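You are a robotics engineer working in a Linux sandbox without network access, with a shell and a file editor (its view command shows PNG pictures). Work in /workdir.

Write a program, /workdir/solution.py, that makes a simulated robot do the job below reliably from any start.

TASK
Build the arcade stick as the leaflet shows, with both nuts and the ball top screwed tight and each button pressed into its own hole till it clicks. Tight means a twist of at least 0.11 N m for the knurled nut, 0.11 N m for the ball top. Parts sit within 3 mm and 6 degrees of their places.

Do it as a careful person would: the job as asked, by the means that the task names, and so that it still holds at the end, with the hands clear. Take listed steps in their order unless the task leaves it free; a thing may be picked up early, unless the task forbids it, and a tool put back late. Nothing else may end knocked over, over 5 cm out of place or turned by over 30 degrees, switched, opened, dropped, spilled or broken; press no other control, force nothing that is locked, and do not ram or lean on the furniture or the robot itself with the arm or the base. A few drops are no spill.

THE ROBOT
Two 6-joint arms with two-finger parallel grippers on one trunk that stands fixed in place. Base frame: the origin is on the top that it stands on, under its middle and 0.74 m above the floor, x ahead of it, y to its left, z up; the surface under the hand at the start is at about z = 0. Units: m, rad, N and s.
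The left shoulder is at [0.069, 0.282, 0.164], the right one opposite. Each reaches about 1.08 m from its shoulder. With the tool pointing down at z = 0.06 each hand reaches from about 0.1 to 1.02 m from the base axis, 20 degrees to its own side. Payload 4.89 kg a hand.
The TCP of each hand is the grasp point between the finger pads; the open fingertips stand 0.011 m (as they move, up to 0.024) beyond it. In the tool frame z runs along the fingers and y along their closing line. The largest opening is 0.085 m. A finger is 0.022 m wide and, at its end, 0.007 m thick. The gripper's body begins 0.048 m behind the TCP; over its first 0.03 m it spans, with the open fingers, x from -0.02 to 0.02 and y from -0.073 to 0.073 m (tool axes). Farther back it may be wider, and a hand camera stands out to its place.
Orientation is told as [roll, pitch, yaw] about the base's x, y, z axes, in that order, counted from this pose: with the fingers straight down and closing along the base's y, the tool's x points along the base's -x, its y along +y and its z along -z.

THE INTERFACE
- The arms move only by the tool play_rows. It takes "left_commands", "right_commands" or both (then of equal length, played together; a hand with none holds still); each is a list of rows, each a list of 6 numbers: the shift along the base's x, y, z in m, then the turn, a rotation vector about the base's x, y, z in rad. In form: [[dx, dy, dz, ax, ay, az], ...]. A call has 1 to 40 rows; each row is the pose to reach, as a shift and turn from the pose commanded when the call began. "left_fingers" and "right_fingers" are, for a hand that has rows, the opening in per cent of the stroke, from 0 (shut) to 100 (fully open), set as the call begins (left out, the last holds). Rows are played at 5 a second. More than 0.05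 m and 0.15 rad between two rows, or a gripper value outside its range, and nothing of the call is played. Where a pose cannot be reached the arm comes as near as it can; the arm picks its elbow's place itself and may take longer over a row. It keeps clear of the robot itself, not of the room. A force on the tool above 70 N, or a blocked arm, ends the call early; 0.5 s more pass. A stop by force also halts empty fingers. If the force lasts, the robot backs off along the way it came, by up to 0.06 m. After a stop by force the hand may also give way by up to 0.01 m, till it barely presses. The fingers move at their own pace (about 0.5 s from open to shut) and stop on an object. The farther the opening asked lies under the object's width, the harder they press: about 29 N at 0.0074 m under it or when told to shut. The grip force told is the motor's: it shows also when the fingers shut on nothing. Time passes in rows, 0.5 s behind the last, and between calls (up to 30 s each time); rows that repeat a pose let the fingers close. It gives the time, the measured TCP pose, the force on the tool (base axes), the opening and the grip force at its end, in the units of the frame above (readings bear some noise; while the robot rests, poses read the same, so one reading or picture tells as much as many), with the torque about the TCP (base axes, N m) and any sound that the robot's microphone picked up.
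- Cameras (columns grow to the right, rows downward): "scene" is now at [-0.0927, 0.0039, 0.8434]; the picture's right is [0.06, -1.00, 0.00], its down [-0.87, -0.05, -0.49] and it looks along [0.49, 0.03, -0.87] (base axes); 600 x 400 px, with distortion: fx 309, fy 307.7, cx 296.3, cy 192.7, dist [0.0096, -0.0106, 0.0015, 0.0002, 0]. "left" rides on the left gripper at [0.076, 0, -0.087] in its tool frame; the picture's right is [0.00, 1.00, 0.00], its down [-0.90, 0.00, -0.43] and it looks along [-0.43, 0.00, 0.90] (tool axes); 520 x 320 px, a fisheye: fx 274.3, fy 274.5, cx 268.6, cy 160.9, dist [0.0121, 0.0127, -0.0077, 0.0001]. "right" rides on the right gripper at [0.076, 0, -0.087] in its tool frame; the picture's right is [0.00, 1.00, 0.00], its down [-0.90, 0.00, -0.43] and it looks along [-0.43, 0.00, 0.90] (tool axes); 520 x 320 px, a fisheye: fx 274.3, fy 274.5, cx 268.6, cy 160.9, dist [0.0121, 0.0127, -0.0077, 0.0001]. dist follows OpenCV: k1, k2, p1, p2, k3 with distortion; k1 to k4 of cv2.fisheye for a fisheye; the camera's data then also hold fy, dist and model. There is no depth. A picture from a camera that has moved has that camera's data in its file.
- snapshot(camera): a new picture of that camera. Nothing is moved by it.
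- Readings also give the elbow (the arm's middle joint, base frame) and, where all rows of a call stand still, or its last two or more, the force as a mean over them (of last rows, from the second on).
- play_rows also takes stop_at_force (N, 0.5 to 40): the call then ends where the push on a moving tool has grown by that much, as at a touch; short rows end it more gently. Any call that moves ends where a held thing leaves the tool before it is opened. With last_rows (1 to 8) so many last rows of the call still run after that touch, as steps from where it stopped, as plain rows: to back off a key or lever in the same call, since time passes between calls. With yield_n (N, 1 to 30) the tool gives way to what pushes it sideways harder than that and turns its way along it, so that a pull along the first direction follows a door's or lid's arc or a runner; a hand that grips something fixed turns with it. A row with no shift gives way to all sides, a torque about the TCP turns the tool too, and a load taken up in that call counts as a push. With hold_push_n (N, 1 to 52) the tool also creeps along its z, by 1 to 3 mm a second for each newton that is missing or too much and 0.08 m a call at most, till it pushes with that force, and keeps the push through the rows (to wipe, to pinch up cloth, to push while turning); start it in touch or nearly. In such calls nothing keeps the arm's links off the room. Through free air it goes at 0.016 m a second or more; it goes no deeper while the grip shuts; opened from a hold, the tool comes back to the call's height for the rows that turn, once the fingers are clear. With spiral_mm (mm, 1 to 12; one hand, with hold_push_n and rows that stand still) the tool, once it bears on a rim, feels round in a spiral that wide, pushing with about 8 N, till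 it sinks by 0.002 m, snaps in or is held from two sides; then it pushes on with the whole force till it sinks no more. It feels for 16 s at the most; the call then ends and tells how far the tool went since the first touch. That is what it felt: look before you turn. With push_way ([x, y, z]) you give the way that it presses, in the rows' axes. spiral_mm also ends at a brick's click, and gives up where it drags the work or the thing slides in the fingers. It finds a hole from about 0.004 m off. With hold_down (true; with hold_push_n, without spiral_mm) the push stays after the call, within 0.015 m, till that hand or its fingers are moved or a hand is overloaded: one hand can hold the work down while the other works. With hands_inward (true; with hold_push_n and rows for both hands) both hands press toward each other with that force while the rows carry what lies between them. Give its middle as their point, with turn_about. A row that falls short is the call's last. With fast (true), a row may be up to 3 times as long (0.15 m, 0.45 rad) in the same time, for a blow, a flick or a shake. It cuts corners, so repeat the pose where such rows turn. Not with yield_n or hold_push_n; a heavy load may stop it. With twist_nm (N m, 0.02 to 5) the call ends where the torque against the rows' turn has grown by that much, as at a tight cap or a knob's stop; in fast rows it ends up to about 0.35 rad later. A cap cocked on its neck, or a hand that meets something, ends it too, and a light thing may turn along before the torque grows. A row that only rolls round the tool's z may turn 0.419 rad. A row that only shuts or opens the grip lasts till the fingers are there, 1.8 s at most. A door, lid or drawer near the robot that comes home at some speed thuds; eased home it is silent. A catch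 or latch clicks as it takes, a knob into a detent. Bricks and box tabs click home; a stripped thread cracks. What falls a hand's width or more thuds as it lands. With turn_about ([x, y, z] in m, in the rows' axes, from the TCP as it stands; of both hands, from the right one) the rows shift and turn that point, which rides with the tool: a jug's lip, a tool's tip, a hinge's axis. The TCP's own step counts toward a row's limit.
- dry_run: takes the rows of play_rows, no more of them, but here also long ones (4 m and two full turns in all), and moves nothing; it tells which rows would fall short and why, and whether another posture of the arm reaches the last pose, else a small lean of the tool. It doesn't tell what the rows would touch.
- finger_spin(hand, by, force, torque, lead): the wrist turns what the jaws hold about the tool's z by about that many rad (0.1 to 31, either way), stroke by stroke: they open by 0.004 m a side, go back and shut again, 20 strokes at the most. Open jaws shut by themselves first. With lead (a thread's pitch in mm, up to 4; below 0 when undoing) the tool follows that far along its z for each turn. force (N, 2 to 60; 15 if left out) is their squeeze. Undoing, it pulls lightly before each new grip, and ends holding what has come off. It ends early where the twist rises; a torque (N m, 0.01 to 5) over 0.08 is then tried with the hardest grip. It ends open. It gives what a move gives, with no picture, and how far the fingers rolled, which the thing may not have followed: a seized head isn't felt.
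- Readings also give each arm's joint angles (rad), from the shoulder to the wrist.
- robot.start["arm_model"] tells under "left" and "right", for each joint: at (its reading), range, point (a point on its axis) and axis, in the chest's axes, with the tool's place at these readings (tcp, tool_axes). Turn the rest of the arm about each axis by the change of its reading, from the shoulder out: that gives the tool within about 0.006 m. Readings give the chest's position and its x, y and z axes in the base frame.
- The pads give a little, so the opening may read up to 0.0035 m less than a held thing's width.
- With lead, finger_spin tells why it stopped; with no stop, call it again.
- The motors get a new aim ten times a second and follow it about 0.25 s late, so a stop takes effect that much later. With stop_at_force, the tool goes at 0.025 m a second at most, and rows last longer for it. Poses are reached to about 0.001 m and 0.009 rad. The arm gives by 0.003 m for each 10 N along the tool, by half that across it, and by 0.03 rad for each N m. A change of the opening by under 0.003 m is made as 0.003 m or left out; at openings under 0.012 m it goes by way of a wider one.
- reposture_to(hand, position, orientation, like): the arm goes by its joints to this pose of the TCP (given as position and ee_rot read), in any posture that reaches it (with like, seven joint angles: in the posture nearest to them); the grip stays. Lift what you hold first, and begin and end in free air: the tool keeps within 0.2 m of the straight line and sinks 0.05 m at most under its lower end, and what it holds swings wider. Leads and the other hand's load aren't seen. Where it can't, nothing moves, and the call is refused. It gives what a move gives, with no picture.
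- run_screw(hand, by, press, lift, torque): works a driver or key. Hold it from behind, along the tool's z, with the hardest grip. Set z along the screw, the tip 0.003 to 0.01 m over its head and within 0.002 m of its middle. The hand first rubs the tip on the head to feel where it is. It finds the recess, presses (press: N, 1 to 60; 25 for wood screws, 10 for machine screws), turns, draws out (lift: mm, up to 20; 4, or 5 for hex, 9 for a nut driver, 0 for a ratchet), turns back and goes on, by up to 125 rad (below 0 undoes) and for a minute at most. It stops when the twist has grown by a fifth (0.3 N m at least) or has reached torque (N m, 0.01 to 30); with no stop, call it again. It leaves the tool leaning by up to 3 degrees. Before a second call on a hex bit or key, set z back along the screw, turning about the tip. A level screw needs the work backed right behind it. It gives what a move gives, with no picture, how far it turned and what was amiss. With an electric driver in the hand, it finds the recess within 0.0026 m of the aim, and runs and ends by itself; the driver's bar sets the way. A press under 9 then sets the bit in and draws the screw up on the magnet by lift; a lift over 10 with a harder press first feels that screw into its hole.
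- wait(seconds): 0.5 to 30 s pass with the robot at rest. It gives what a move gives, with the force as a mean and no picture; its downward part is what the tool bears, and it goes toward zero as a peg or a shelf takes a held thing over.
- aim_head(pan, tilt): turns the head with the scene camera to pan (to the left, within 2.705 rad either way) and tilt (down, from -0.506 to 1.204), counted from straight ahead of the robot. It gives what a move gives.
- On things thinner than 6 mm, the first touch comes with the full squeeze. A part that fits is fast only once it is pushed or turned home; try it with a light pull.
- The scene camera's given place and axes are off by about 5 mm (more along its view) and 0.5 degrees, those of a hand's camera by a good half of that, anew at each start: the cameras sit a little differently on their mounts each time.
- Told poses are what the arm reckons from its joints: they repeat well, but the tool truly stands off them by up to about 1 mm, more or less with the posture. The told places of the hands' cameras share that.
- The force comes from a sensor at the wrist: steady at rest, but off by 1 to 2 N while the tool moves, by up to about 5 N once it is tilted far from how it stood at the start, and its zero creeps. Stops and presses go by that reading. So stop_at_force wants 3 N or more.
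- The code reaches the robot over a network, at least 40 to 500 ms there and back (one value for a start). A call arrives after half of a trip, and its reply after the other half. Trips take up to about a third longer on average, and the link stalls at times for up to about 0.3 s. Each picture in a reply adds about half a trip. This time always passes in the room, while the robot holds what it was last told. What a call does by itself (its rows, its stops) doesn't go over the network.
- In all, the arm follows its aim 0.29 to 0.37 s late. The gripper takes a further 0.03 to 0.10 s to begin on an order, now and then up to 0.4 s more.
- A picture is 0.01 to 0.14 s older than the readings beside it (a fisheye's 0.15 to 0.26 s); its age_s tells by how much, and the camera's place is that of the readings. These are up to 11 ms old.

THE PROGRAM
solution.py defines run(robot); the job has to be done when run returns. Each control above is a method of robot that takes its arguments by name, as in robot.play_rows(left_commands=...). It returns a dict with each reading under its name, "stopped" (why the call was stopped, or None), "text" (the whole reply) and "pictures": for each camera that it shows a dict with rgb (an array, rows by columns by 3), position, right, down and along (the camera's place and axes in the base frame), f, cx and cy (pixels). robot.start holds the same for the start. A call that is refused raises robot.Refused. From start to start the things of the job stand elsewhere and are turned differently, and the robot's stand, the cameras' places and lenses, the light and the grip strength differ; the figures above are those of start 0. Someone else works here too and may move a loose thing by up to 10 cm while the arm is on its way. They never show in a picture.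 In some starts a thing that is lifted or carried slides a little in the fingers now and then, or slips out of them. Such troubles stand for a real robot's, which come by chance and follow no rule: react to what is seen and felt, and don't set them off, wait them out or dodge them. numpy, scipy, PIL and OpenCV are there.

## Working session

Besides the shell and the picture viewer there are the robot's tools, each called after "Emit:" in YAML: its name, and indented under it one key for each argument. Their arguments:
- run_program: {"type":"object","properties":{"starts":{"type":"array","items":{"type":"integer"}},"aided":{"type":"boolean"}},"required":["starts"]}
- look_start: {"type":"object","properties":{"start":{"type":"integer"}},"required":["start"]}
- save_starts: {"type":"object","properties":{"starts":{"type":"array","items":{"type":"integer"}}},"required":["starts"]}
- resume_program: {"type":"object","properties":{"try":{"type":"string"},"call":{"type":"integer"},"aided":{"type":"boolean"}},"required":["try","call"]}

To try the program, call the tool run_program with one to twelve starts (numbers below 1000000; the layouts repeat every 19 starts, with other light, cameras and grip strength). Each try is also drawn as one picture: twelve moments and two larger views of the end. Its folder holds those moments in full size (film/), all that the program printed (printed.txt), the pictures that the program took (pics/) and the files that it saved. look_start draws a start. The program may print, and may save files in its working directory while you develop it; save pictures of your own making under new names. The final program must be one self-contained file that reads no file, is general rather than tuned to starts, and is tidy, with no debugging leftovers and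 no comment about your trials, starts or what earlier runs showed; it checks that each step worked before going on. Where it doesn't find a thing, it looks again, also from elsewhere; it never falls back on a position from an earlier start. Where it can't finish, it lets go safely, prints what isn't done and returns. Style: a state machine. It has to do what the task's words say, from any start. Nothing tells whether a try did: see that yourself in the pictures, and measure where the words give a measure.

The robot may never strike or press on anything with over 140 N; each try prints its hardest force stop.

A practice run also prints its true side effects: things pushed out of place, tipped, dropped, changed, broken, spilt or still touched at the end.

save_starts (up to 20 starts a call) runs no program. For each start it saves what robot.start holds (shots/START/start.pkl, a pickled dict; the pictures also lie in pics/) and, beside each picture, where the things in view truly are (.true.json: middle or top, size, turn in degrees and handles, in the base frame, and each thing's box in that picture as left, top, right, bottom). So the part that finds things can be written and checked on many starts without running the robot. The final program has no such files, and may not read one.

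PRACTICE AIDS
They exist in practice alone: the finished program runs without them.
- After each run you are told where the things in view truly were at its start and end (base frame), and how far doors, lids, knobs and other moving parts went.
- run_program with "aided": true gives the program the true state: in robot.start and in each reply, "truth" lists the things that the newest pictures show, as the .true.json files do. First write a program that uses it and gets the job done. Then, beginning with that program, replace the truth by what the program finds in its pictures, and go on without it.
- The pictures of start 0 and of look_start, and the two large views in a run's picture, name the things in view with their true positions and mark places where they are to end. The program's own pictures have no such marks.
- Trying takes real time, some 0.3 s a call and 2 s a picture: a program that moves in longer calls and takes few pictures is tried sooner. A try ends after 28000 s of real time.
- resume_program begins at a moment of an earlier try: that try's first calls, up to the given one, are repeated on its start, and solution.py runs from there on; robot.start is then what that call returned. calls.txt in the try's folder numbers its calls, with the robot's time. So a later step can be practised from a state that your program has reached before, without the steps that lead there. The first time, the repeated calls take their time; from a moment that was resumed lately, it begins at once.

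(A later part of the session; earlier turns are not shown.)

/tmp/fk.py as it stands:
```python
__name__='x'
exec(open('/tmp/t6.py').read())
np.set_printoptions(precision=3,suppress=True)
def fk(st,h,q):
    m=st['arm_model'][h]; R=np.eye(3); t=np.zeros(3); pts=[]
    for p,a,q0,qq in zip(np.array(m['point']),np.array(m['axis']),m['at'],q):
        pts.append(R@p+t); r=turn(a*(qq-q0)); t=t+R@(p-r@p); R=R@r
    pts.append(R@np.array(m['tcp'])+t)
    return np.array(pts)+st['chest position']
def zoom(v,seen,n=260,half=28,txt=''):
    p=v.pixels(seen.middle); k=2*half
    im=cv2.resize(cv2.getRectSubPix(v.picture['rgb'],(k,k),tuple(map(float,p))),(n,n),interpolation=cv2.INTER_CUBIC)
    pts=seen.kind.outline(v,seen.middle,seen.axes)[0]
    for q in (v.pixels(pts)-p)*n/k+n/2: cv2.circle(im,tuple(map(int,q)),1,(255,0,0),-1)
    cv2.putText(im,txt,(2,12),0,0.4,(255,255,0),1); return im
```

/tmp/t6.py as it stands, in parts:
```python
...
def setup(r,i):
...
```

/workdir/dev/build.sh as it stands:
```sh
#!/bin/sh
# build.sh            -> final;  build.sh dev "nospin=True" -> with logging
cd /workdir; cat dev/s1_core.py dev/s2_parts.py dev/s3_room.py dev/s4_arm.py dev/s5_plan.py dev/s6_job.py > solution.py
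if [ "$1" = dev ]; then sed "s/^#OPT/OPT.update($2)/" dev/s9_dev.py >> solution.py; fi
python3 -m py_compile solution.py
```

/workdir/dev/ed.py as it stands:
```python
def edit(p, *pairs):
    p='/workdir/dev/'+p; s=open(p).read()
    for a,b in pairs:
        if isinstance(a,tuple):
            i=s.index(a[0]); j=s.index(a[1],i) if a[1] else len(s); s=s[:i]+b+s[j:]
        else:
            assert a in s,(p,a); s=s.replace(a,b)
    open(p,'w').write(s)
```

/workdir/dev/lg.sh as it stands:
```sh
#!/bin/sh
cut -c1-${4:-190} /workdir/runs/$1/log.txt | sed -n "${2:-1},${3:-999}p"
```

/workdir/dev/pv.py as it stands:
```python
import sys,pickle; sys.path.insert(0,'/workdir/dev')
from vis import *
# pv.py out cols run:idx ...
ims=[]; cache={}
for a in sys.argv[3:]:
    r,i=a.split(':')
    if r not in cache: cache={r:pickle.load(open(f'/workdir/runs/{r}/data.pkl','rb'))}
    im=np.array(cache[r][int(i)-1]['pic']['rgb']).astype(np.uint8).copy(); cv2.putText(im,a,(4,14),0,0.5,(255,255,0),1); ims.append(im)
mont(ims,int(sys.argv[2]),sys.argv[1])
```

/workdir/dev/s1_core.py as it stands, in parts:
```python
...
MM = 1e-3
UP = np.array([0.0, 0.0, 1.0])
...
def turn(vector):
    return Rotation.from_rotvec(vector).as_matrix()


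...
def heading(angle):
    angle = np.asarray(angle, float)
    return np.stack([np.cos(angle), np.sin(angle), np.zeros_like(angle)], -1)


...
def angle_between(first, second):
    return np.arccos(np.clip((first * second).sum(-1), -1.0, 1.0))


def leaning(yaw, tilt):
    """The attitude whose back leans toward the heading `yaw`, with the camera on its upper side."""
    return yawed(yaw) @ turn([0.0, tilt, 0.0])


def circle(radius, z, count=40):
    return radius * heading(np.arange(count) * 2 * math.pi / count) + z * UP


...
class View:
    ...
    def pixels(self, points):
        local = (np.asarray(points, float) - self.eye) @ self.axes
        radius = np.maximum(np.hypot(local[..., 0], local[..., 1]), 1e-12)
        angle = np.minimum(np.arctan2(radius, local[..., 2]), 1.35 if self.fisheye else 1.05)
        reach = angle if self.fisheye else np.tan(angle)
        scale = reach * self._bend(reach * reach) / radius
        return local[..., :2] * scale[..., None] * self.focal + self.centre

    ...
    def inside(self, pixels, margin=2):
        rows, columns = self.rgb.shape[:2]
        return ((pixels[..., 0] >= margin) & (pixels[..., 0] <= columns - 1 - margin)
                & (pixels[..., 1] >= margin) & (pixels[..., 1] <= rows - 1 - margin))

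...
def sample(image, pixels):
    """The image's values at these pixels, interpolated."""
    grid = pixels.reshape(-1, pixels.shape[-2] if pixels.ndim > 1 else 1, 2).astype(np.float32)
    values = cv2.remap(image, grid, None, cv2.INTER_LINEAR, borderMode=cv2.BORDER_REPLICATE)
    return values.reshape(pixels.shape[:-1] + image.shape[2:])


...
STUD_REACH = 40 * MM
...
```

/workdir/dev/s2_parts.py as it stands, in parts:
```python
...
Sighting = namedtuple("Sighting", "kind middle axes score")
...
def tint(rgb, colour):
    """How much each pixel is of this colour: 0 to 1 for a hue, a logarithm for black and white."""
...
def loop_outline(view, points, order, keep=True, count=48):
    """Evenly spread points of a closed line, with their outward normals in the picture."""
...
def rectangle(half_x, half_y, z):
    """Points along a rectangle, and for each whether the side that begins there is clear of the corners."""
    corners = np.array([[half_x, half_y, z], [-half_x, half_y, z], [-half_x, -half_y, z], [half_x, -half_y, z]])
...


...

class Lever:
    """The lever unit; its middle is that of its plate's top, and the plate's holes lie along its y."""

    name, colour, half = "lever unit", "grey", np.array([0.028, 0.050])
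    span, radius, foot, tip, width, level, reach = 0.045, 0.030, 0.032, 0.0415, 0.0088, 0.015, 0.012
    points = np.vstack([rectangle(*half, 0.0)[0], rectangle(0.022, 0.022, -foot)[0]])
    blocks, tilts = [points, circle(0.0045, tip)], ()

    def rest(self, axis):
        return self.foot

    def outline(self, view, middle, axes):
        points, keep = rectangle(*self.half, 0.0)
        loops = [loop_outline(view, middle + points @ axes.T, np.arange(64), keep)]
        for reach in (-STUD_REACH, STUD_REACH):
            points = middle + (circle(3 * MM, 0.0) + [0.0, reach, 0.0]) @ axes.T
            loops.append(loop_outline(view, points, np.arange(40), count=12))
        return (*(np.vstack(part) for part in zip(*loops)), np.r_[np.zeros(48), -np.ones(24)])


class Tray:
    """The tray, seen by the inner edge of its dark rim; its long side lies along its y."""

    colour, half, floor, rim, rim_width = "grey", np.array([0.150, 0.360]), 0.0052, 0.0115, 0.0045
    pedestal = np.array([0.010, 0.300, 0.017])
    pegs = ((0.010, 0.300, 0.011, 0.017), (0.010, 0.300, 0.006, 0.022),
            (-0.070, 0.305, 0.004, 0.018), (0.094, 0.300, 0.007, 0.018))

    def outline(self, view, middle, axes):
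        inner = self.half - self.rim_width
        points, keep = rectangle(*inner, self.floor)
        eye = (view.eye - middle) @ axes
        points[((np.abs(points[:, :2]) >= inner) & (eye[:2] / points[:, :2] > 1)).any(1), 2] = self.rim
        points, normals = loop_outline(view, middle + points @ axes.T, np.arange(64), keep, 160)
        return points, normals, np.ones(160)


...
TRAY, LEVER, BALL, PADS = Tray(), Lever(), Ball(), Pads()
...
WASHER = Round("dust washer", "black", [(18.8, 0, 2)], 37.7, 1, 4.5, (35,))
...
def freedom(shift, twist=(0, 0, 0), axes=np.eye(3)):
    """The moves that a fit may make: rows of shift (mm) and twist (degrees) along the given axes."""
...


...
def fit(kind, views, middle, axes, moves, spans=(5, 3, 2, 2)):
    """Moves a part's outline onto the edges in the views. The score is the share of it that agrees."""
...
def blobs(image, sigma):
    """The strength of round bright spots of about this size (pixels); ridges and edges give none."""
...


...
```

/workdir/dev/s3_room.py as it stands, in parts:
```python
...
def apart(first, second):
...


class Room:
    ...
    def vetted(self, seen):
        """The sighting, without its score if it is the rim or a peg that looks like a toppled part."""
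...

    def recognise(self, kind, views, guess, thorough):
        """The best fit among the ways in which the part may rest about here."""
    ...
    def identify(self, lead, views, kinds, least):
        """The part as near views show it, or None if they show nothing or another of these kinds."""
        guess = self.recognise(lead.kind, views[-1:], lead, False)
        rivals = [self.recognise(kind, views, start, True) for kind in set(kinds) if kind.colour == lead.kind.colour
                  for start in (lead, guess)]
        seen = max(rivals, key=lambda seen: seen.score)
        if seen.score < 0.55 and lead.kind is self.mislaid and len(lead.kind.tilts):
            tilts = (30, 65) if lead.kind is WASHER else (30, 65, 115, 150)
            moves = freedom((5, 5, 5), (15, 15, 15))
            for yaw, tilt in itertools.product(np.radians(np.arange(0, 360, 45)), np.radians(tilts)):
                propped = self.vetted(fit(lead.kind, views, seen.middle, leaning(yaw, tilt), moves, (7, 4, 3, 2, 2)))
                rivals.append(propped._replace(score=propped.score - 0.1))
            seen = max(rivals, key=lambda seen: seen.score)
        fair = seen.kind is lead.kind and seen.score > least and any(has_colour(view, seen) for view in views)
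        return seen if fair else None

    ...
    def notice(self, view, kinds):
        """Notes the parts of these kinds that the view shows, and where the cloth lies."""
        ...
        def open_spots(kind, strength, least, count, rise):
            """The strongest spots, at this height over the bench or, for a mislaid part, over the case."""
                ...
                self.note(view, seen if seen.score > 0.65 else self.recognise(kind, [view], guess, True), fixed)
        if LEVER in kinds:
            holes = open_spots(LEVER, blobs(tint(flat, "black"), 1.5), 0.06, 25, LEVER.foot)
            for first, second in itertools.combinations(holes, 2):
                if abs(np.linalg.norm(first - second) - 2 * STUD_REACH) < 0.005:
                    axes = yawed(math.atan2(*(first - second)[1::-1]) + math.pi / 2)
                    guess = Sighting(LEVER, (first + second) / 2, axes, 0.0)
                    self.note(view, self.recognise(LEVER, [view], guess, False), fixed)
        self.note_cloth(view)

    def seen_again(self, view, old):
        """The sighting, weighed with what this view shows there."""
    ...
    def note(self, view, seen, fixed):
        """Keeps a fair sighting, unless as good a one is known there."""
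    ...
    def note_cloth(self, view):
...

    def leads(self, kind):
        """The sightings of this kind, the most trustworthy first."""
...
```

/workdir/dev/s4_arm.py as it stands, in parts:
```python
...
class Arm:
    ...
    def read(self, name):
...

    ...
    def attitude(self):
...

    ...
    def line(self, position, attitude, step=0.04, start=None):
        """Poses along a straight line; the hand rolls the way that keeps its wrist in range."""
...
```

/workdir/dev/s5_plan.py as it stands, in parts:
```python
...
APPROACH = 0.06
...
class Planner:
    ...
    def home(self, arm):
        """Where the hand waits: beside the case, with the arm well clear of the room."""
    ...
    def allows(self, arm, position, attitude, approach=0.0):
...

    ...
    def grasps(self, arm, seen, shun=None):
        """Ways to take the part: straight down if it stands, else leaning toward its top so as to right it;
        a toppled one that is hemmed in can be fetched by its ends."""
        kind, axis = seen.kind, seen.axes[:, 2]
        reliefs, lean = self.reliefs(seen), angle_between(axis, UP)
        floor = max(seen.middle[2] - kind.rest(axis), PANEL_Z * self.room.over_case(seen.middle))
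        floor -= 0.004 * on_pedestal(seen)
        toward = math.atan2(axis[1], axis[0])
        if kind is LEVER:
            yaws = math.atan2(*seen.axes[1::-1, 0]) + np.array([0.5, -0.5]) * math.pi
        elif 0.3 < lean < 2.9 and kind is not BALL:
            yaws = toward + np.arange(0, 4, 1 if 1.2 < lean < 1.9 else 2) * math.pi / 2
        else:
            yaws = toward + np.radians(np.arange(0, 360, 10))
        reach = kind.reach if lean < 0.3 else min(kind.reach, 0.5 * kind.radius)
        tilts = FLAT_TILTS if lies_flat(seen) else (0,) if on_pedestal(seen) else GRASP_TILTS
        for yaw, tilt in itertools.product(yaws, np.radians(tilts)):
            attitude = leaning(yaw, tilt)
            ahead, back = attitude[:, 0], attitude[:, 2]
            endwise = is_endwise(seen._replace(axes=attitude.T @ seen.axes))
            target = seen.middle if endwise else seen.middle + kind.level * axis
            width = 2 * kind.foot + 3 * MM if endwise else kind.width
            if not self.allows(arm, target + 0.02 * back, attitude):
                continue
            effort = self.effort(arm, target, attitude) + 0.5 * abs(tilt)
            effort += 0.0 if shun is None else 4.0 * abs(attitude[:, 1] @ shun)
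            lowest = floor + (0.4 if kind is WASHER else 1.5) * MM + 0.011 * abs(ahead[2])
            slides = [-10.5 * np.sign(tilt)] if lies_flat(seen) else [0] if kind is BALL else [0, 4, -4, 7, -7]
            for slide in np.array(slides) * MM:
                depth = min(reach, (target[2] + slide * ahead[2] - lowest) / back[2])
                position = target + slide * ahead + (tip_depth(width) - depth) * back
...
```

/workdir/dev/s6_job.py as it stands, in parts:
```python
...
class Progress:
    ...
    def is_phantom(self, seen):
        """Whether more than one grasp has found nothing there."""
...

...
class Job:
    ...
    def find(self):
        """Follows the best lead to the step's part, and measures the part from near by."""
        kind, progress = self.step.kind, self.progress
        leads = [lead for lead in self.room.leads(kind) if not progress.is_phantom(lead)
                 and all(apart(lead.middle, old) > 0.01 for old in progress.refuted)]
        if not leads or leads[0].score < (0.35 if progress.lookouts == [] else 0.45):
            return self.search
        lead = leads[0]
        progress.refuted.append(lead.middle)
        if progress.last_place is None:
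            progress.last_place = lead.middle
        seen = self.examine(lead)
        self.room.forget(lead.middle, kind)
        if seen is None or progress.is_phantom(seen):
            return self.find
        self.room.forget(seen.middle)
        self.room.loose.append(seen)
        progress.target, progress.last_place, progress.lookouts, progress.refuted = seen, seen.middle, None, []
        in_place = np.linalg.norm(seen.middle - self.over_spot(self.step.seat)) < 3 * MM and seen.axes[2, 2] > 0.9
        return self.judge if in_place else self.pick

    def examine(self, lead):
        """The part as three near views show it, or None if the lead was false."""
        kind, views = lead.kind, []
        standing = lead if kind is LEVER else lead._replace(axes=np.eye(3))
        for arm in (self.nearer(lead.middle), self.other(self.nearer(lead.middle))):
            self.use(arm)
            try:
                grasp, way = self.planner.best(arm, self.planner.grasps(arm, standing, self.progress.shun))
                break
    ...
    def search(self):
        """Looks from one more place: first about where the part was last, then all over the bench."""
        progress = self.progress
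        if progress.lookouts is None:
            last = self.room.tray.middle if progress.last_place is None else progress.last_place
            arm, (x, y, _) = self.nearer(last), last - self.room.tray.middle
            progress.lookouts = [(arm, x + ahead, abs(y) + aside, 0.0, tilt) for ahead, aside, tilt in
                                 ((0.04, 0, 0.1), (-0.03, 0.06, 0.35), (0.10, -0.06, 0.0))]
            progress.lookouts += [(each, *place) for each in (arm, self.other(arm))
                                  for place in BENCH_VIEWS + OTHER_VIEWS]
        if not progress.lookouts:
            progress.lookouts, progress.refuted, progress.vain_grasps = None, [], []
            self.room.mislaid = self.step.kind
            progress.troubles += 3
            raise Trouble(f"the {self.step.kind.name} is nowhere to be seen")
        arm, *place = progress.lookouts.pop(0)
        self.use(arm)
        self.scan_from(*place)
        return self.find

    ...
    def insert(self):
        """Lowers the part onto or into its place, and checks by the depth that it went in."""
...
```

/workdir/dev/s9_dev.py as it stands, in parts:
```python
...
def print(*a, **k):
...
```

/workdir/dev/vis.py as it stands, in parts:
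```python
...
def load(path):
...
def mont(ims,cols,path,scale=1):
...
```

```bash
cd /workdir; ls -d runs/018*; for r in 018_start0 018_start3; do dev/lg.sh $r 5 22 150; done; python3 dev/pv.py /tmp/a.png 2 018_start3:22 018_start3:23 018_start3:24 018_start0:22 018_start0:23 018_start0:24
```

```text
runs/018_start0
runs/018_start13
runs/018_start2
runs/018_start3
runs/018_start7
runs/018_start9
68 t100 p21 c1 find lever unit [429.5 214.8  37.2] ax [  0   0 100] s0.87 err [-0.5  0.8  0.5] tilt 0
74 t112 p21 c0 pick w 8.7 tilt 0 held [ -0.4   0.  -27.7]
79 t117 p21 c0 carry TROUBLE  TEST DROP at [384.8 123.4 125.5]
94 t142 p25 c0 verify missing
94 t142 p25 c0 missing TROUBLE  the lever unit is not in its place
185 p53 refuted lever unit [357.6  70.4  85. ] ax [  0   0 100] s0.47 err [0.6 3.4 1.3] tilt 16
212 t286 p61 c0 search TROUBLE  the lever unit is nowhere to be seen
304 p89 refuted lever unit [358.4  69.8  85. ] ax [  0   0 100] s0.52 err [1.4 2.8 1.3] tilt 16
331 t429 p97 c0 search TROUBLE  the lever unit is nowhere to be seen
423 p125 refuted lever unit [358.6  69.6  85. ] ax [  0   0 100] s0.53 err [1.6 2.6 1.3] tilt 16
450 t572 p133 c0 search TROUBLE  the lever unit is nowhere to be seen
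452 t576 p133 c0 finish 
68 t109 p21 c1 find lever unit [420.2 149.4  37.2] ax [  0   0 100] s0.80 err [ 0.2 -0.6  0.5] tilt 0
74 t122 p21 c0 pick w 8.8 tilt 0 held [ -0.   -0.  -27.7]
79 t128 p21 c0 carry TROUBLE  TEST DROP at [420.4 109.1 150. ]
178 t255 p53 c0 search TROUBLE  the lever unit is nowhere to be seen
291 p88 refuted lever unit [281.2  64.6  63. ] ax [  0   0 100] s0.39 err [-160.8 -104.4   33.3] tilt 84
291 t400 p88 c0 search TROUBLE  the lever unit is nowhere to be seen
390 t527 p120 c0 search TROUBLE  the lever unit is nowhere to be seen
491 t658 p152 c0 search TROUBLE  the lever unit is nowhere to be seen
493 t663 p152 c0 finish 
```

View /tmp/a.png

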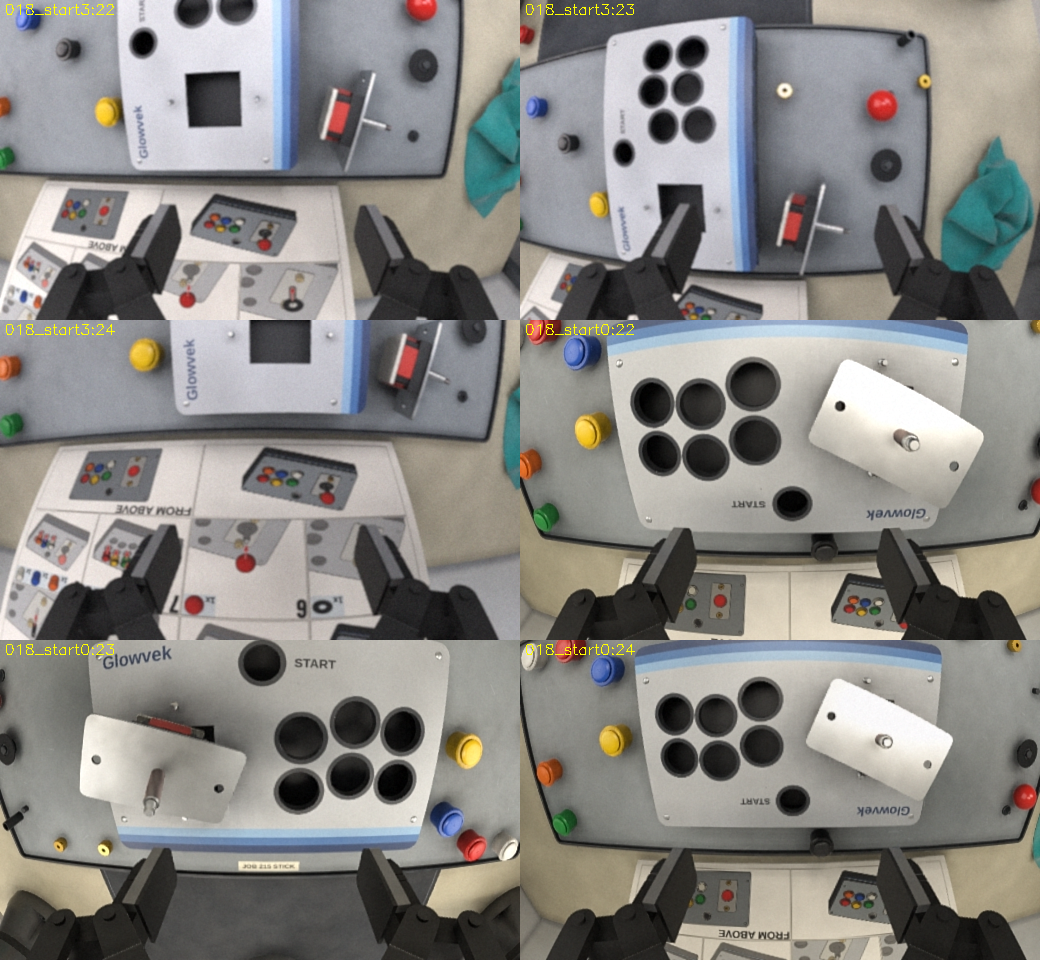

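```bash
cd /workdir; cat > /tmp/l1.py <<'E'
exec(open('/tmp/fk.py').read())
d=pickle.load(open('runs/018_start3/data.pkl','rb'))
print([t for t in d[21]['truth'] if 'lever' in t['name']])
t=[t for t in d[21]['truth'] if 'lever' in t['name']][0]
ims=[]
for i,x in enumerate(d[21:60],21):
    v=V(x); c=np.array(t['centre']); p=v.pixels(c)
    if v.inside(p[None])[0] and 60<p[0]<460 and 50<p[1]<200 and len(ims)<8:
        k=130; im=cv2.resize(cv2.getRectSubPix(v.picture['rgb'],(k,k),tuple(map(float,p))),(390,390),interpolation=cv2.INTER_CUBIC); cv2.putText(im,str(i),(2,12),0,0.4,(255,255,0),1); ims.append(im); print(i,v.eye/MM)
mont(ims,3,'/tmp/a.png')
E
python3 /tmp/l1.py; sed -n 1,140p dev/s1_core.py
```

```text
[{'name': 'lever unit', 'centre': [0.442, 0.169, 0.034], 'size': [0.056, 0.1, 0.073], 'yaw': -102.0, 'tilt': 84, 'foot_top_z': [0.002, 0.065]}]
21 [391.942  80.936 297.437]
24 [429.313  89.909 303.627]
25 [419.532 289.912 296.839]
30 [429.812 -49.285 303.924]
35 [370.607 217.281 309.378]
53 [391.221  80.104 296.635]
56 [430.728  90.818 303.53 ]
57 [419.423 289.4   296.438]
"""Builds the arcade stick: lever unit, nuts, shaft cover, dust washer, ball top, buttons."""
import functools
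import itertools
import math
from collections import namedtuple

import cv2
import numpy as np
from scipy.optimize import least_squares
from scipy.spatial.transform import Rotation

MM = 1e-3
UP = np.array([0.0, 0.0, 1.0])
HANDS = ("left", "right")
SIDE = {"left": 1.0, "right": -1.0}

# The gripper. A hand's attitude is its turn from "fingers down, closing along y".
CAMERA_AT = np.array([-0.0763, 0.0, 0.0867])
STROKE = 0.085


class Trouble(Exception):
    """A step did not work as planned."""


def turn(vector):
    return Rotation.from_rotvec(vector).as_matrix()


def turn_vector(matrix):
    return Rotation.from_matrix(matrix).as_rotvec()


def yawed(angle):
    return turn([0.0, 0.0, angle])


def wrap(angle, period=2 * math.pi):
    return (angle + period / 2) % period - period / 2


def unit(vector):
    return vector / np.maximum(np.linalg.norm(vector, axis=-1, keepdims=True), 1e-12)


def heading(angle):
    angle = np.asarray(angle, float)
    return np.stack([np.cos(angle), np.sin(angle), np.zeros_like(angle)], -1)


def at_height(point, z):
    return np.array([point[0], point[1], z])


def upright_axes(axis):
    """Axes whose third one is `axis`, by the shortest turn from the base's."""
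    pivot = np.cross(UP, axis)
    return turn((unit(pivot) if pivot.any() else np.eye(3)[0]) * angle_between(UP, axis))


def angle_between(first, second):
    return np.arccos(np.clip((first * second).sum(-1), -1.0, 1.0))


def leaning(yaw, tilt):
    """The attitude whose back leans toward the heading `yaw`, with the camera on its upper side."""
    return yawed(yaw) @ turn([0.0, tilt, 0.0])


def circle(radius, z, count=40):
    return radius * heading(np.arange(count) * 2 * math.pi / count) + z * UP


def tip_depth(opening):
    """How far the fingertips stand beyond the TCP at this opening."""
    return math.sqrt(0.057 ** 2 - (opening / 2 - 0.0055) ** 2) - 0.0325


def finger_points(opening, side):
    """Points on the faces of one finger and its links, from the TCP in the hand's axes."""
    levels = ((0, 11, 7), (6, 11, 13), (14, 11, 13), (24, 11, 13), (36, 11, 15), (42, 14, 36), (56, 19, 38))
    return np.array([(x * half * MM, side * (opening / 2 + y * thickness * MM), rise * MM - tip_depth(opening))
                     for rise, half, thickness in levels for x in (-1, -0.5, 0, 0.5, 1) for y in (0, 0.5, 1)])


@functools.lru_cache(maxsize=32)
def hand_points(opening):
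    """Points on the fingers, the gripper's body, the wrist and the camera."""
    body = [(x, y, 0.048) for x in (-0.02, 0.02) for y in np.linspace(-0.073, 0.073, 9)]
    camera = [(x, y, z) for x, z in ((-0.052, 0.075), (-0.076, 0.075), (-0.100, 0.075), (-0.112, 0.11))
              for y in (-0.024, 0, 0.024)]
    wrist = [circle(radius * MM, z * MM, 14) for radius, z in ((42, 80), (50, 105), (56, 130), (60, 155), (62, 180))]
    return np.vstack([finger_points(opening, 1), finger_points(opening, -1), body, camera, *wrist])


# ---------------------------------------------------------------- cameras

class View:
    """A picture with its camera; `mount` is the measured error of the camera's mounting."""

    def __init__(self, picture, mount=None):
        self.picture = picture
        self.rgb = np.asarray(picture["rgb"], np.float32)
        self.free = np.ones(self.rgb.shape[:2], np.float32)
        axes = np.stack([picture["right"], picture["down"], picture["along"]], 1)
        self.axes = Rotation.from_matrix(axes).as_matrix()
        self.eye = np.array(picture["position"], float)
        if mount is not None:
            self.eye = self.eye + self.axes @ mount[:3]
            self.axes = self.axes @ turn(mount[3:])
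        self.focal = np.array([picture["f"], picture.get("fy", picture["f"])])
        self.centre = np.array([picture["cx"], picture["cy"]])
        self.dist = np.array(picture.get("dist", [0.0] * 5))
        self.fisheye = picture.get("model") == "fisheye"

    def _bend(self, square):
        k = self.dist
        if self.fisheye:
            return 1 + square * (k[0] + square * (k[1] + square * (k[2] + square * k[3])))
        return 1 + square * (k[0] + square * (k[1] + square * k[4]))

    def pixels(self, points):
        local = (np.asarray(points, float) - self.eye) @ self.axes
        radius = np.maximum(np.hypot(local[..., 0], local[..., 1]), 1e-12)
        angle = np.minimum(np.arctan2(radius, local[..., 2]), 1.35 if self.fisheye else 1.05)
        reach = angle if self.fisheye else np.tan(angle)
        scale = reach * self._bend(reach * reach) / radius
        return local[..., :2] * scale[..., None] * self.focal + self.centre

    def rays(self, pixels):
        flat = (np.asarray(pixels, float) - self.centre) / self.focal
        bent = np.maximum(np.linalg.norm(flat, axis=-1), 1e-12)
        reach = bent
        for _ in range(6):
            reach = bent / self._bend(reach * reach)
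        angle = reach if self.fisheye else np.arctan(reach)
        local = np.concatenate([flat * (np.sin(angle) / bent)[..., None], np.cos(angle)[..., None]], -1)
        return local @ self.axes.T

    def on_plane(self, pixels, z):
```

View /tmp/a.png

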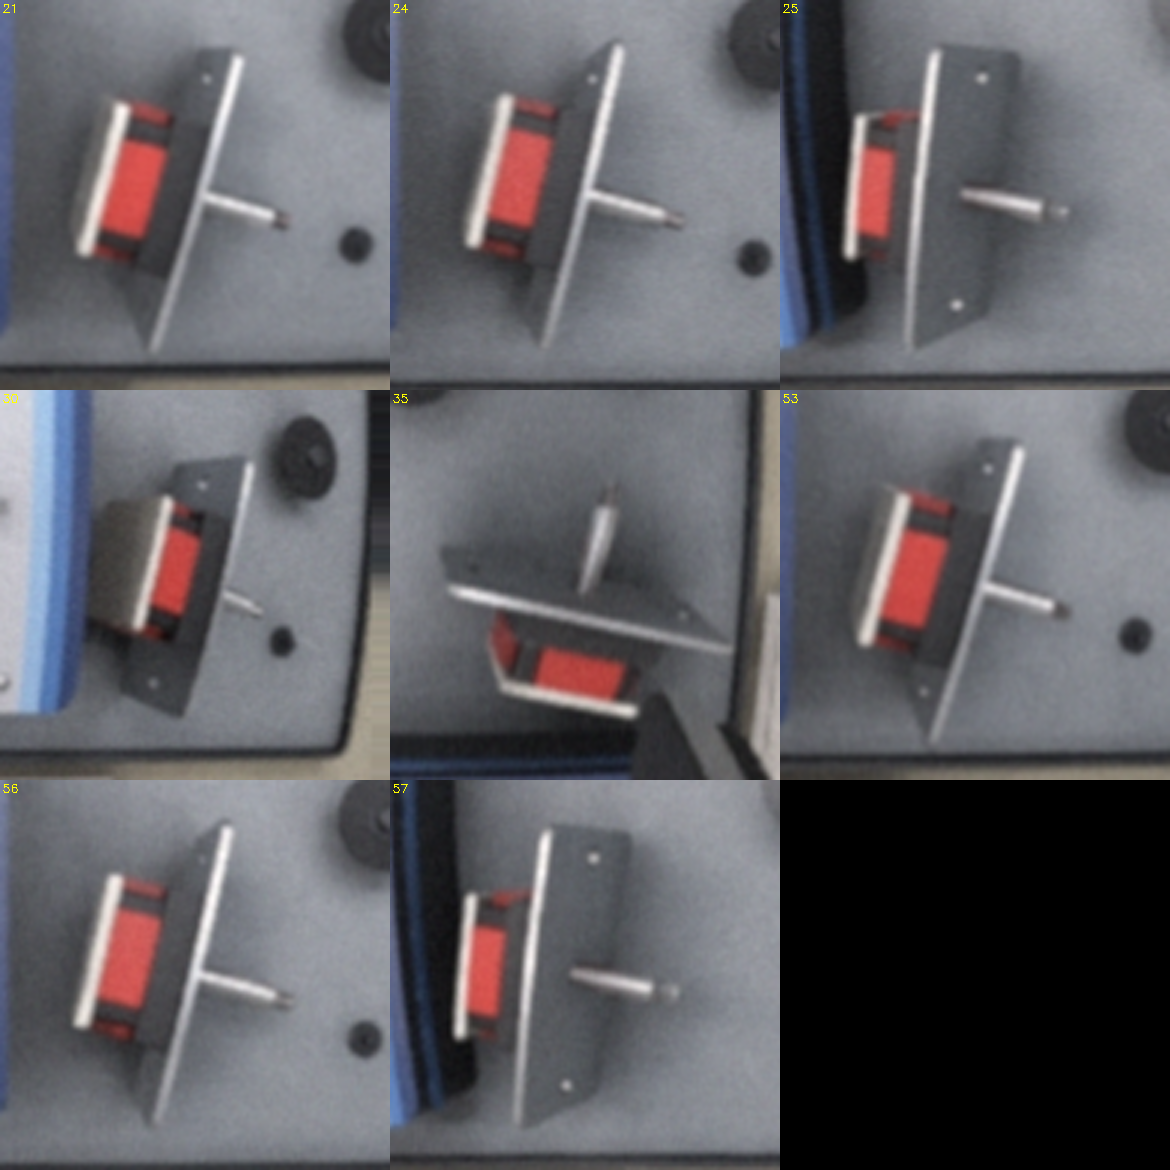

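```bash
cd /workdir; cat > /tmp/l2.py <<'E'
exec(open('/tmp/fk.py').read())
d=pickle.load(open('runs/018_start3/data.pkl','rb'))
axes=leaning(math.radians(78),math.radians(84)); mid=np.array([.442,.169,.034])-0.00475*axes[:,2]
ims=[]
for X in (-23.5,-28):
  for i in (21,25,30,35):
    v=V(d[i]); ys=np.arange(-60,60,0.25); zs=np.arange(-40,30,0.25)
    P=np.stack(np.broadcast_arrays(X,ys[:,None],zs[None,:]),-1)*MM
    im=np.ascontiguousarray(sample(v.rgb,v.pixels(mid+P@axes.T)).clip(0,255).astype(np.uint8))
    for z in range(-40,30,10): cv2.line(im,((z+40)*4,0),((z+40)*4,14),(255,255,0)); cv2.putText(im,str(z),((z+40)*4,24),0,0.3,(255,255,0)); cv2.line(im,((z+40)*4,236),((z+40)*4,244),(0,255,255))
    for y in range(-50,60,10): cv2.line(im,(0,(y+60)*4),(24,(y+60)*4),(255,255,0)); cv2.putText(im,str(y),(0,(y+60)*4),0,0.3,(255,255,0))
    ims.append(im)
mont(ims,4,'/tmp/a.png')
E
python3 /tmp/l2.py; sed -n 140,185p dev/s1_core.py
```

```text
    def on_plane(self, pixels, z):
        rays = self.rays(pixels)
        return self.eye + rays * ((z - self.eye[2]) / np.minimum(rays[..., 2], -1e-3))[..., None]

    def inside(self, pixels, margin=2):
        rows, columns = self.rgb.shape[:2]
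        return ((pixels[..., 0] >= margin) & (pixels[..., 0] <= columns - 1 - margin)
                & (pixels[..., 1] >= margin) & (pixels[..., 1] <= rows - 1 - margin))

    def shows(self, pixels):
        """Whether the pixels are in the picture and not on the fingers."""
        return self.inside(pixels) & (sample(self.free, pixels) > 0.99)

    def mask(self, points):
        cv2.fillConvexPoly(self.free, cv2.convexHull(self.pixels(points).round().astype(np.int32)), 0)

    def grey(self):
        return self.rgb.mean(2)

    def cast(self):
        """The gains of red, green and blue with which the picture shows what is grey."""
        rgb = self.rgb[::8, ::8] + 1
        return np.median(rgb / rgb.mean(2, keepdims=True), axis=(0, 1))

    def plan_view(self, image, middle, half, step):
        """`image` laid onto the level plane through `middle`: rows run along x, columns along y."""
        x = middle[0] + np.arange(-half[0], half[0] + step / 2, step)
        y = middle[1] + np.arange(-half[1], half[1] + step / 2, step)
        points = np.stack(np.broadcast_arrays(x[:, None], y[None, :], middle[2]), -1)
        pixels = self.pixels(points)
        return sample(image, pixels), points, pixels


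def sample(image, pixels):
    """The image's values at these pixels, interpolated."""
    grid = pixels.reshape(-1, pixels.shape[-2] if pixels.ndim > 1 else 1, 2).astype(np.float32)
    values = cv2.remap(image, grid, None, cv2.INTER_LINEAR, borderMode=cv2.BORDER_REPLICATE)
    return values.reshape(pixels.shape[:-1] + image.shape[2:])


# ---------------------------------------------------------------- the case

PANEL_Z = 0.053
CASE_HALF = np.array([0.130, 0.085])
HOLES = {"green": (22, 8), "yellow": (59, 20), "red": (96, 16), "start": (-4, 58),
         "white": (22, -31), "blue": (59, -19), "orange": (96, -23)}
```

View /tmp/a.png

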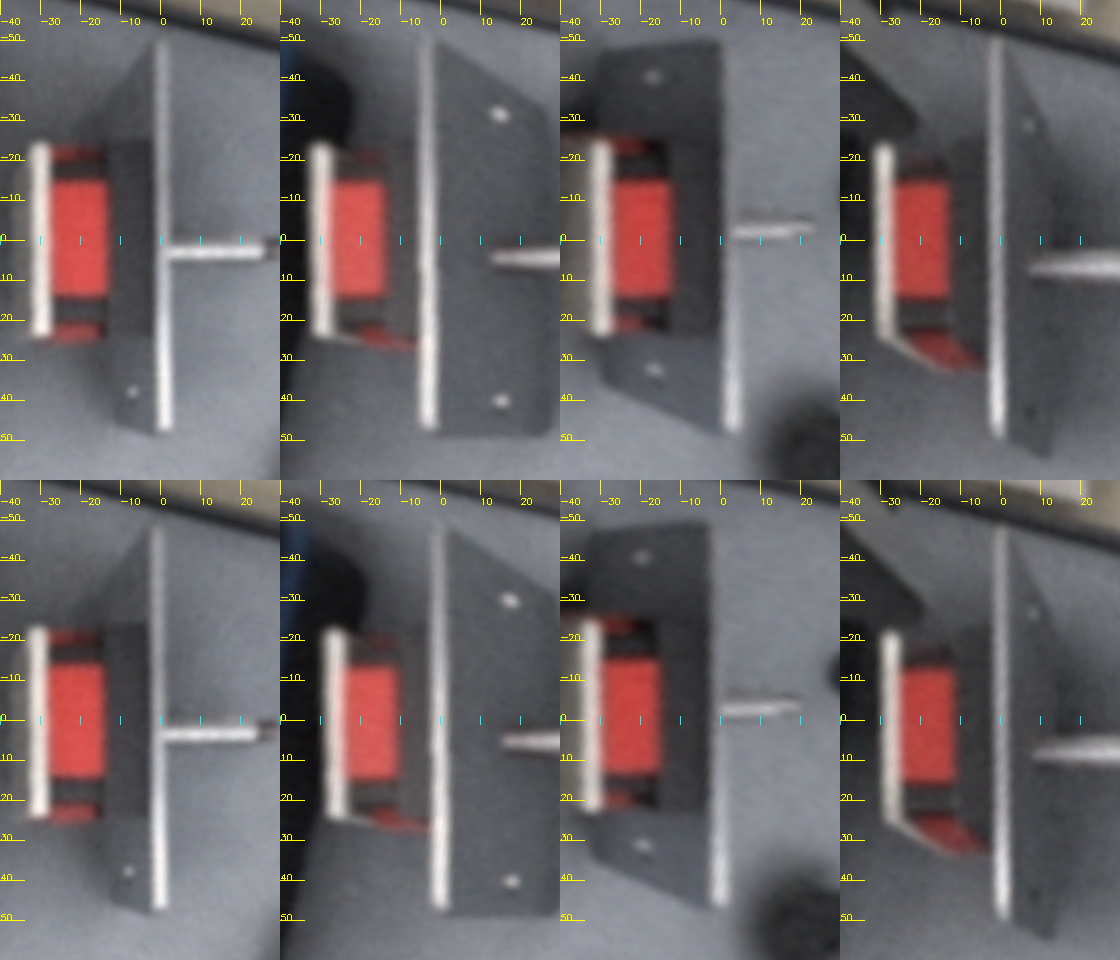

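```bash
cd /workdir; cat > /tmp/e.py <<'E'
import sys; sys.path.insert(0,'dev')
from ed import edit
edit('s2_parts.py',
 (('class Lever:','class Tray:'),
'''class Lever:
    """The lever unit; its middle is that of its plate's top, and the plate's holes lie along its y.
    Toppled, it lies `on_side` and shows its `flank`: the plate's edge, its base's edge and a red `switch`."""

    name, colour, half = "lever unit", "grey", np.array([0.028, 0.050])
    span, radius, foot, tip, width, level, reach = 0.045, 0.030, 0.032, 0.0415, 0.0088, 0.015, 0.012
    points = np.vstack([rectangle(*half, 0.0)[0], rectangle(0.022, 0.022, -foot)[0]])
    blocks, tilts, on_side = [points, circle(0.0045, tip)], (), math.radians(84)
    flank = np.array([[(x, -y, low), (x, y, low), (x, y, high), (x, -y, high)] for x, y, low, high in
                      ((-28, 47, -2.5, 0), (-23.5, 24, -32.5, -28.5), (-23.5, 14.3, -28.5, -14))]) * MM
    switch = flank[2].mean(0)

    def rest(self, axis):
        return self.foot if axis[2] > 0.5 else self.half[0]

    def outline(self, view, middle, axes):
        if axes[2, 2] < 0.5:
            loops = [loop_outline(view, middle + corners @ axes.T, np.arange(4), count=24) for corners in self.flank]
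            return (*(np.vstack(part) for part in zip(*loops)), np.r_[np.ones(48), np.zeros(24)])
        points, keep = rectangle(*self.half, 0.0)
        loops = [loop_outline(view, middle + points @ axes.T, np.arange(64), keep)]
        for reach in (-STUD_REACH, STUD_REACH):
            points = middle + (circle(3 * MM, 0.0) + [0.0, reach, 0.0]) @ axes.T
            loops.append(loop_outline(view, points, np.arange(40), count=12))
        return (*(np.vstack(part) for part in zip(*loops)), np.r_[np.zeros(48), -np.ones(24)])


'''))
edit('s3_room.py',
 (('        if seen.score < 0.55 and lead.kind is self.mislaid and len(lead.kind.tilts):','                rivals.append(propped'),
'''        if seen.score < 0.55 and lead.kind is self.mislaid and lead.kind is not BALL:
            tilts = {LEVER: (15,), WASHER: (30, 65)}.get(lead.kind, (30, 65, 115, 150))
            moves = freedom((5, 5, 5), (15, 15, 15))
            for yaw, tilt in itertools.product(np.radians(np.arange(0, 360, 45)), np.radians(tilts)):
                axes = turn(tilt * heading(yaw)) @ (seen.axes if lead.kind is LEVER else np.eye(3))
                propped = self.vetted(fit(lead.kind, views, seen.middle, axes, moves, (7, 4, 3, 2, 2)))
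'''),
 ('''        self.note_cloth(view)

''','''        if LEVER is self.mislaid:
            for spot in open_spots(LEVER, blobs(tint(flat, "red"), 5.0), 0.035, 4, 0.049):
                ways = [leaning(yaw, LEVER.on_side) for yaw in np.radians(np.arange(0, 360, 15))]
                guesses = [Sighting(LEVER, spot - axes @ LEVER.switch, axes, 0.0) for axes in ways]
                fits = [self.recognise(LEVER, [view], guess, False) for guess in guesses]
                self.note(view, max(fits, key=lambda seen: seen.score), fixed)
        self.note_cloth(view)

'''))
edit('s5_plan.py',
 ('        if kind is LEVER:\n            yaws','        if kind is LEVER and lean <= 0.3:\n            yaws'),
 ('np.arange(0, 4, 1 if 1.2 < lean < 1.9 else 2)','np.arange(0, 4, 1 if 1.2 < lean < 1.9 and kind is not LEVER else 2)'),
 ('reach = kind.reach if lean < 0.3 else min(kind.reach, 0.5 * kind.radius)','reach = kind.reach if lean < 0.1 else min(kind.reach, 0.5 * kind.radius, 0.5 * kind.width)'),
 ('            if not self.allows(arm, target + 0.02 * back, attitude):','            if kind is LEVER and back @ axis < 0 or not self.allows(arm, target + 0.02 * back, attitude):'))
E
python3 /tmp/e.py; awk 'length>120' dev/s[1-6]*.py
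cat > /tmp/l3.py <<'E'
exec(open('/tmp/fk.py').read())
import time
for run,rng,ex in (('018_start3',range(21,40),None),('018_start0',range(21,53),(50,51,52))):
    d,room,arms,P=setup(run,21); room.mislaid=LEVER
    print(run,[t for t in d[21]['truth'] if 'lever' in t['name']])
    for i in rng:
        room.loose=[]; t=time.time(); room.notice(V(d[i]),[LEVER])
        if room.loose: print(i,'%.1fs'%(time.time()-t),[((s.middle/MM).round(1).tolist(),s.axes[:,2].round(2).tolist(),round(float(s.score),2)) for s in room.loose])
        if room.loose and room.leads(LEVER)[0].score>.45: lead=room.leads(LEVER)[0]
    views=[V(d[i]) for i in ex or (21,25,35)]
    s=room.identify(lead,views,[LEVER],0.38); print('identify',s and (s.middle/MM,s.axes[:,2],math.degrees(angle_between(s.axes[:,2],UP)),s.score))
    if s:
        room.loose=[s]; G=sorted(P.grasps(arms[0],s),key=lambda g:g.cost)
        for g in G[:4]: print(round(g.cost,2),g.position/MM,g.attitude[:,2],P.allows(arms[0],g.position,g.attitude,APPROACH))
        mont([zoom(v,s,400,80) for v in views],3,'/tmp/%s.png'%run)
E
python3 /tmp/l3.py
```

```text
018_start3 [{'name': 'lever unit', 'centre': [0.442, 0.169, 0.034], 'size': [0.056, 0.1, 0.073], 'yaw': -102.0, 'tilt': 84, 'foot_top_z': [0.002, 0.065]}]
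21 0.5s [([449.3, 163.4, 33.2], [0.21, 0.97, 0.1], 0.65)]
22 0.4s [([442.0, 164.8, 33.2], [0.21, 0.97, 0.1], 0.75), ([414.2, 170.9, 33.2], [0.21, 0.97, 0.1], 0.45)]
23 0.2s [([436.2, 166.5, 33.2], [0.22, 0.97, 0.1], 0.69)]
24 0.5s [([441.6, 165.0, 33.2], [0.22, 0.97, 0.1], 0.76)]
25 0.3s [([441.6, 164.7, 33.2], [0.21, 0.97, 0.1], 0.63)]
28 0.4s [([412.7, 170.7, 33.2], [0.19, 0.98, 0.1], 0.4), ([441.7, 164.9, 33.2], [0.21, 0.97, 0.1], 0.76)]
30 0.4s [([441.6, 165.4, 33.2], [0.21, 0.97, 0.1], 0.7)]
35 0.4s [([441.8, 165.6, 33.2], [0.21, 0.97, 0.1], 0.75)]
37 0.6s [([442.1, 165.0, 33.2], [0.21, 0.97, 0.1], 0.79)]
identify (array([441.749, 165.115,  33.2  ]), array([0.213, 0.971, 0.105]), 84.0, np.float64(0.7416205960078796))
2.51 [447.099 189.497  52.166] [0.107 0.488 0.866] True
2.61 [447.714 192.299  50.157] [0.138 0.628 0.766] False
2.72 [446.205 185.423  53.98 ] [0.063 0.286 0.956] True
2.73 [447.714 192.299  50.157] [0.138 0.628 0.766] False
018_start0 [{'name': 'lever unit', 'centre': [0.357, 0.067, 0.088], 'size': [0.056, 0.1, 0.073], 'yaw': 156.0, 'tilt': 16, 'foot_top_z': [0.038, 0.138]}]
25 0.5s [([357.6, 70.4, 85.0], [0.0, 0.0, 1.0], 0.41)]
26 0.3s [([356.2, 67.7, 85.0], [0.0, 0.0, 1.0], 0.37)]
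28 0.5s [([336.5, -48.7, 63.0], [0.0, 0.0, 1.0], 0.4)]
29 0.7s [([361.4, 110.0, 81.0], [-0.46, -0.88, 0.1], 0.39)]
34 0.5s [([357.6, 70.8, 85.0], [0.0, 0.0, 1.0], 0.47)]
49 0.6s [([358.7, 69.3, 85.0], [0.0, 0.0, 1.0], 0.52)]
identify (array([357.141,  68.138,  84.973]), array([-0.17 , -0.229,  0.958]), 16.588741842543033, np.float64(0.763976987354749))
2.18 [354.59   64.698 119.438] [0. 0. 1.] True
2.23 [354.59   64.698 119.438] [0. 0. 1.] True
2.31 [352.209  59.329 118.56 ] [-0.119 -0.267  0.956] True
2.35 [356.972  70.067 118.56 ] [0.119 0.267 0.956] True
```

```bash
cd /workdir; for s in 6.5 8.0; do sed -i -E "s/blobs\(tint\(flat, \"red\"\), [0-9.]+\)/blobs(tint(flat, \"red\"), $s)/" dev/s3_room.py; echo sigma $s; python3 /tmp/l3.py | sed -n 2,11p; done
```

```text
sigma 6.5
21 0.6s [([442.0, 164.9, 33.2], [0.22, 0.97, 0.1], 0.8)]
22 0.5s [([441.8, 164.8, 33.2], [0.21, 0.97, 0.1], 0.75), ([414.2, 170.9, 33.2], [0.21, 0.97, 0.1], 0.45)]
23 0.2s [([441.3, 165.3, 33.2], [0.21, 0.97, 0.1], 0.79)]
24 0.6s [([441.4, 165.0, 33.2], [0.21, 0.97, 0.1], 0.77)]
25 0.2s [([441.7, 164.7, 33.2], [0.21, 0.97, 0.1], 0.64)]
28 0.5s [([411.8, 171.2, 33.2], [0.21, 0.97, 0.1], 0.4), ([441.8, 164.8, 33.2], [0.22, 0.97, 0.1], 0.76)]
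30 0.5s [([441.5, 165.4, 33.2], [0.21, 0.97, 0.1], 0.7)]
35 0.4s [([441.9, 165.5, 33.2], [0.21, 0.97, 0.1], 0.76)]
37 0.5s [([442.4, 165.0, 33.2], [0.22, 0.97, 0.1], 0.78)]
identify (array([441.75 , 165.116,  33.2  ]), array([0.213, 0.971, 0.105]), 84.0, np.float64(0.7418078569902367))
sigma 8.0
21 0.6s [([441.8, 165.0, 33.2], [0.21, 0.97, 0.1], 0.79)]
22 0.5s [([442.0, 164.8, 33.2], [0.21, 0.97, 0.1], 0.75)]
23 0.3s [([441.3, 165.3, 33.2], [0.21, 0.97, 0.1], 0.79)]
24 0.7s [([441.4, 165.0, 33.2], [0.21, 0.97, 0.1], 0.76)]
25 0.3s [([441.8, 164.7, 33.2], [0.22, 0.97, 0.1], 0.64)]
28 0.5s [([441.8, 164.9, 33.2], [0.22, 0.97, 0.1], 0.76), ([411.8, 171.2, 33.2], [0.21, 0.97, 0.1], 0.4)]
30 0.3s [([441.5, 165.4, 33.2], [0.21, 0.97, 0.1], 0.7)]
35 0.5s [([441.8, 165.6, 33.2], [0.21, 0.97, 0.1], 0.75)]
37 0.6s [([442.0, 165.1, 33.2], [0.21, 0.97, 0.1], 0.78)]
identify (array([441.76 , 165.113,  33.2  ]), array([0.213, 0.971, 0.105]), 84.0, np.float64(0.7421195597662212))
```

```bash
cd /workdir; grep -h "survey" runs/0{23,29,30,37,38,39}*/log.txt | grep -o "knu0\.[0-9]*" | sort | uniq -c | sort -k2 | head -12 | tr '\n' ' '; grep -h "survey" runs/039_start15211/log.txt runs/029_start5711/log.txt | cut -c1-260; cat > /tmp/e.py <<'E'
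import sys; sys.path.insert(0,'dev')
from ed import edit
edit('s6_job.py',
 (('        leads = [lead for lead in self.room.leads(kind) if not progress.is_phantom(lead)','        progress.refuted.append(lead.middle)'),
'''        lead = next(filter(self.is_promising, self.room.leads(kind)), None)
        if lead is None:
            return self.search
'''),
 ('''    def examine(self, lead):''','''    def is_promising(self, lead):
        """Whether a lead is new and good enough; weak ones wait till the whole bench has been searched."""
        progress = self.progress
        likely = lead.axes[2, 2] > 0.9 or lead.kind is self.room.mislaid
        least = 0.35 if progress.lookouts == [] else 0.45 if likely else 0.6
        return (lead.score >= least and not progress.is_phantom(lead)
                and all(apart(lead.middle, old) > 0.01 for old in progress.refuted))

    def examine(self, lead):'''),
 ('last = self.room.tray.middle if progress.last_place is None else progress.last_place','last = self.planner.home(self.arm) if progress.last_place is None else progress.last_place'))
E
python3 /tmp/e.py; awk 'length>120' dev/s[1-6]*.py; sed -n '/def find/,/def is_promising/p' dev/s6_job.py; dev/build.sh dev "nospin=True,first=[0],rdrop=[0],seed=3"
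```

```text
      2 knu0.31       2 knu0.33       4 knu0.35       3 knu0.36       1 knu0.37       1 knu0.38       1 knu0.39       3 knu0.40       2 knu0.42       2 knu0.43       2 knu0.45       1 knu0.46 31 t49 p9 c10 survey tray [370.2  -0.4   0. ] gre0.85 ora0.91 sta0.41 whi0.86 yel0.88 sha0.49 sta0.76 bal0.53 blu0.86 red0.80 sta0.48 whi0.46
62 t97 p18 c9 survey tray [368.1   0.1   0. ] gre0.85 ora0.91 sta0.32 whi0.86 yel0.49 sha0.37 sta0.84 bal0.53 blu0.56 red0.80 sta0.48 whi0.46 bal0.86 dus0.48 dus0.89 knu0.78 sta0.31 sta0.53 lev0.88 red0.73 sha0.47 knu0.59 sha0.79 whi0.47 sta0.47
31 t51 p9 c10 survey tray [370.9  -0.1   0. ] gre0.83 ora0.90 whi0.83 yel0.84 sha0.49 sta0.73 bal0.54 blu0.87 red0.77 sha0.52
60 t97 p18 c8 survey tray [368.3  -1.9   0. ] gre0.83 ora0.90 whi0.83 yel0.49 sha0.35 sta0.81 bal0.54 blu0.65 red0.77 sha0.43 bal0.85 dus0.46 dus0.91 knu0.77 lev0.90 red0.75 knu0.64 sha0.85 sta0.47 whi0.51
    def find(self):
        """Follows the best lead to the step's part, and measures the part from near by."""
        kind, progress = self.step.kind, self.progress
        lead = next(filter(self.is_promising, self.room.leads(kind)), None)
        if lead is None:
            return self.search
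        progress.refuted.append(lead.middle)
        if progress.last_place is None:
            progress.last_place = lead.middle
        seen = self.examine(lead)
        self.room.forget(lead.middle, kind)
        if seen is None or progress.is_phantom(seen):
            return self.find
        self.room.forget(seen.middle)
        self.room.loose.append(seen)
        progress.target, progress.last_place, progress.lookouts, progress.refuted = seen, seen.middle, None, []
        in_place = np.linalg.norm(seen.middle - self.over_spot(self.step.seat)) < 3 * MM and seen.axes[2, 2] > 0.9
        return self.judge if in_place else self.pick

    def is_promising(self, lead):
```

```bash
cd /workdir; sed -i 's/likely = lead.axes\[2, 2\] > 0.9 or lead.kind is self.room.mislaid$/likely = lead.axes[2, 2] > 0.9 or lead.kind is self.room.mislaid or COLOURS[lead.kind.colour][1]/' dev/s6_job.py; grep -n "likely =" dev/s6_job.py; dev/build.sh dev "nospin=True,first=[0],rdrop=[0],seed=3"
```

```text
267:        likely = lead.axes[2, 2] > 0.9 or lead.kind is self.room.mislaid or COLOURS[lead.kind.colour][1]
```

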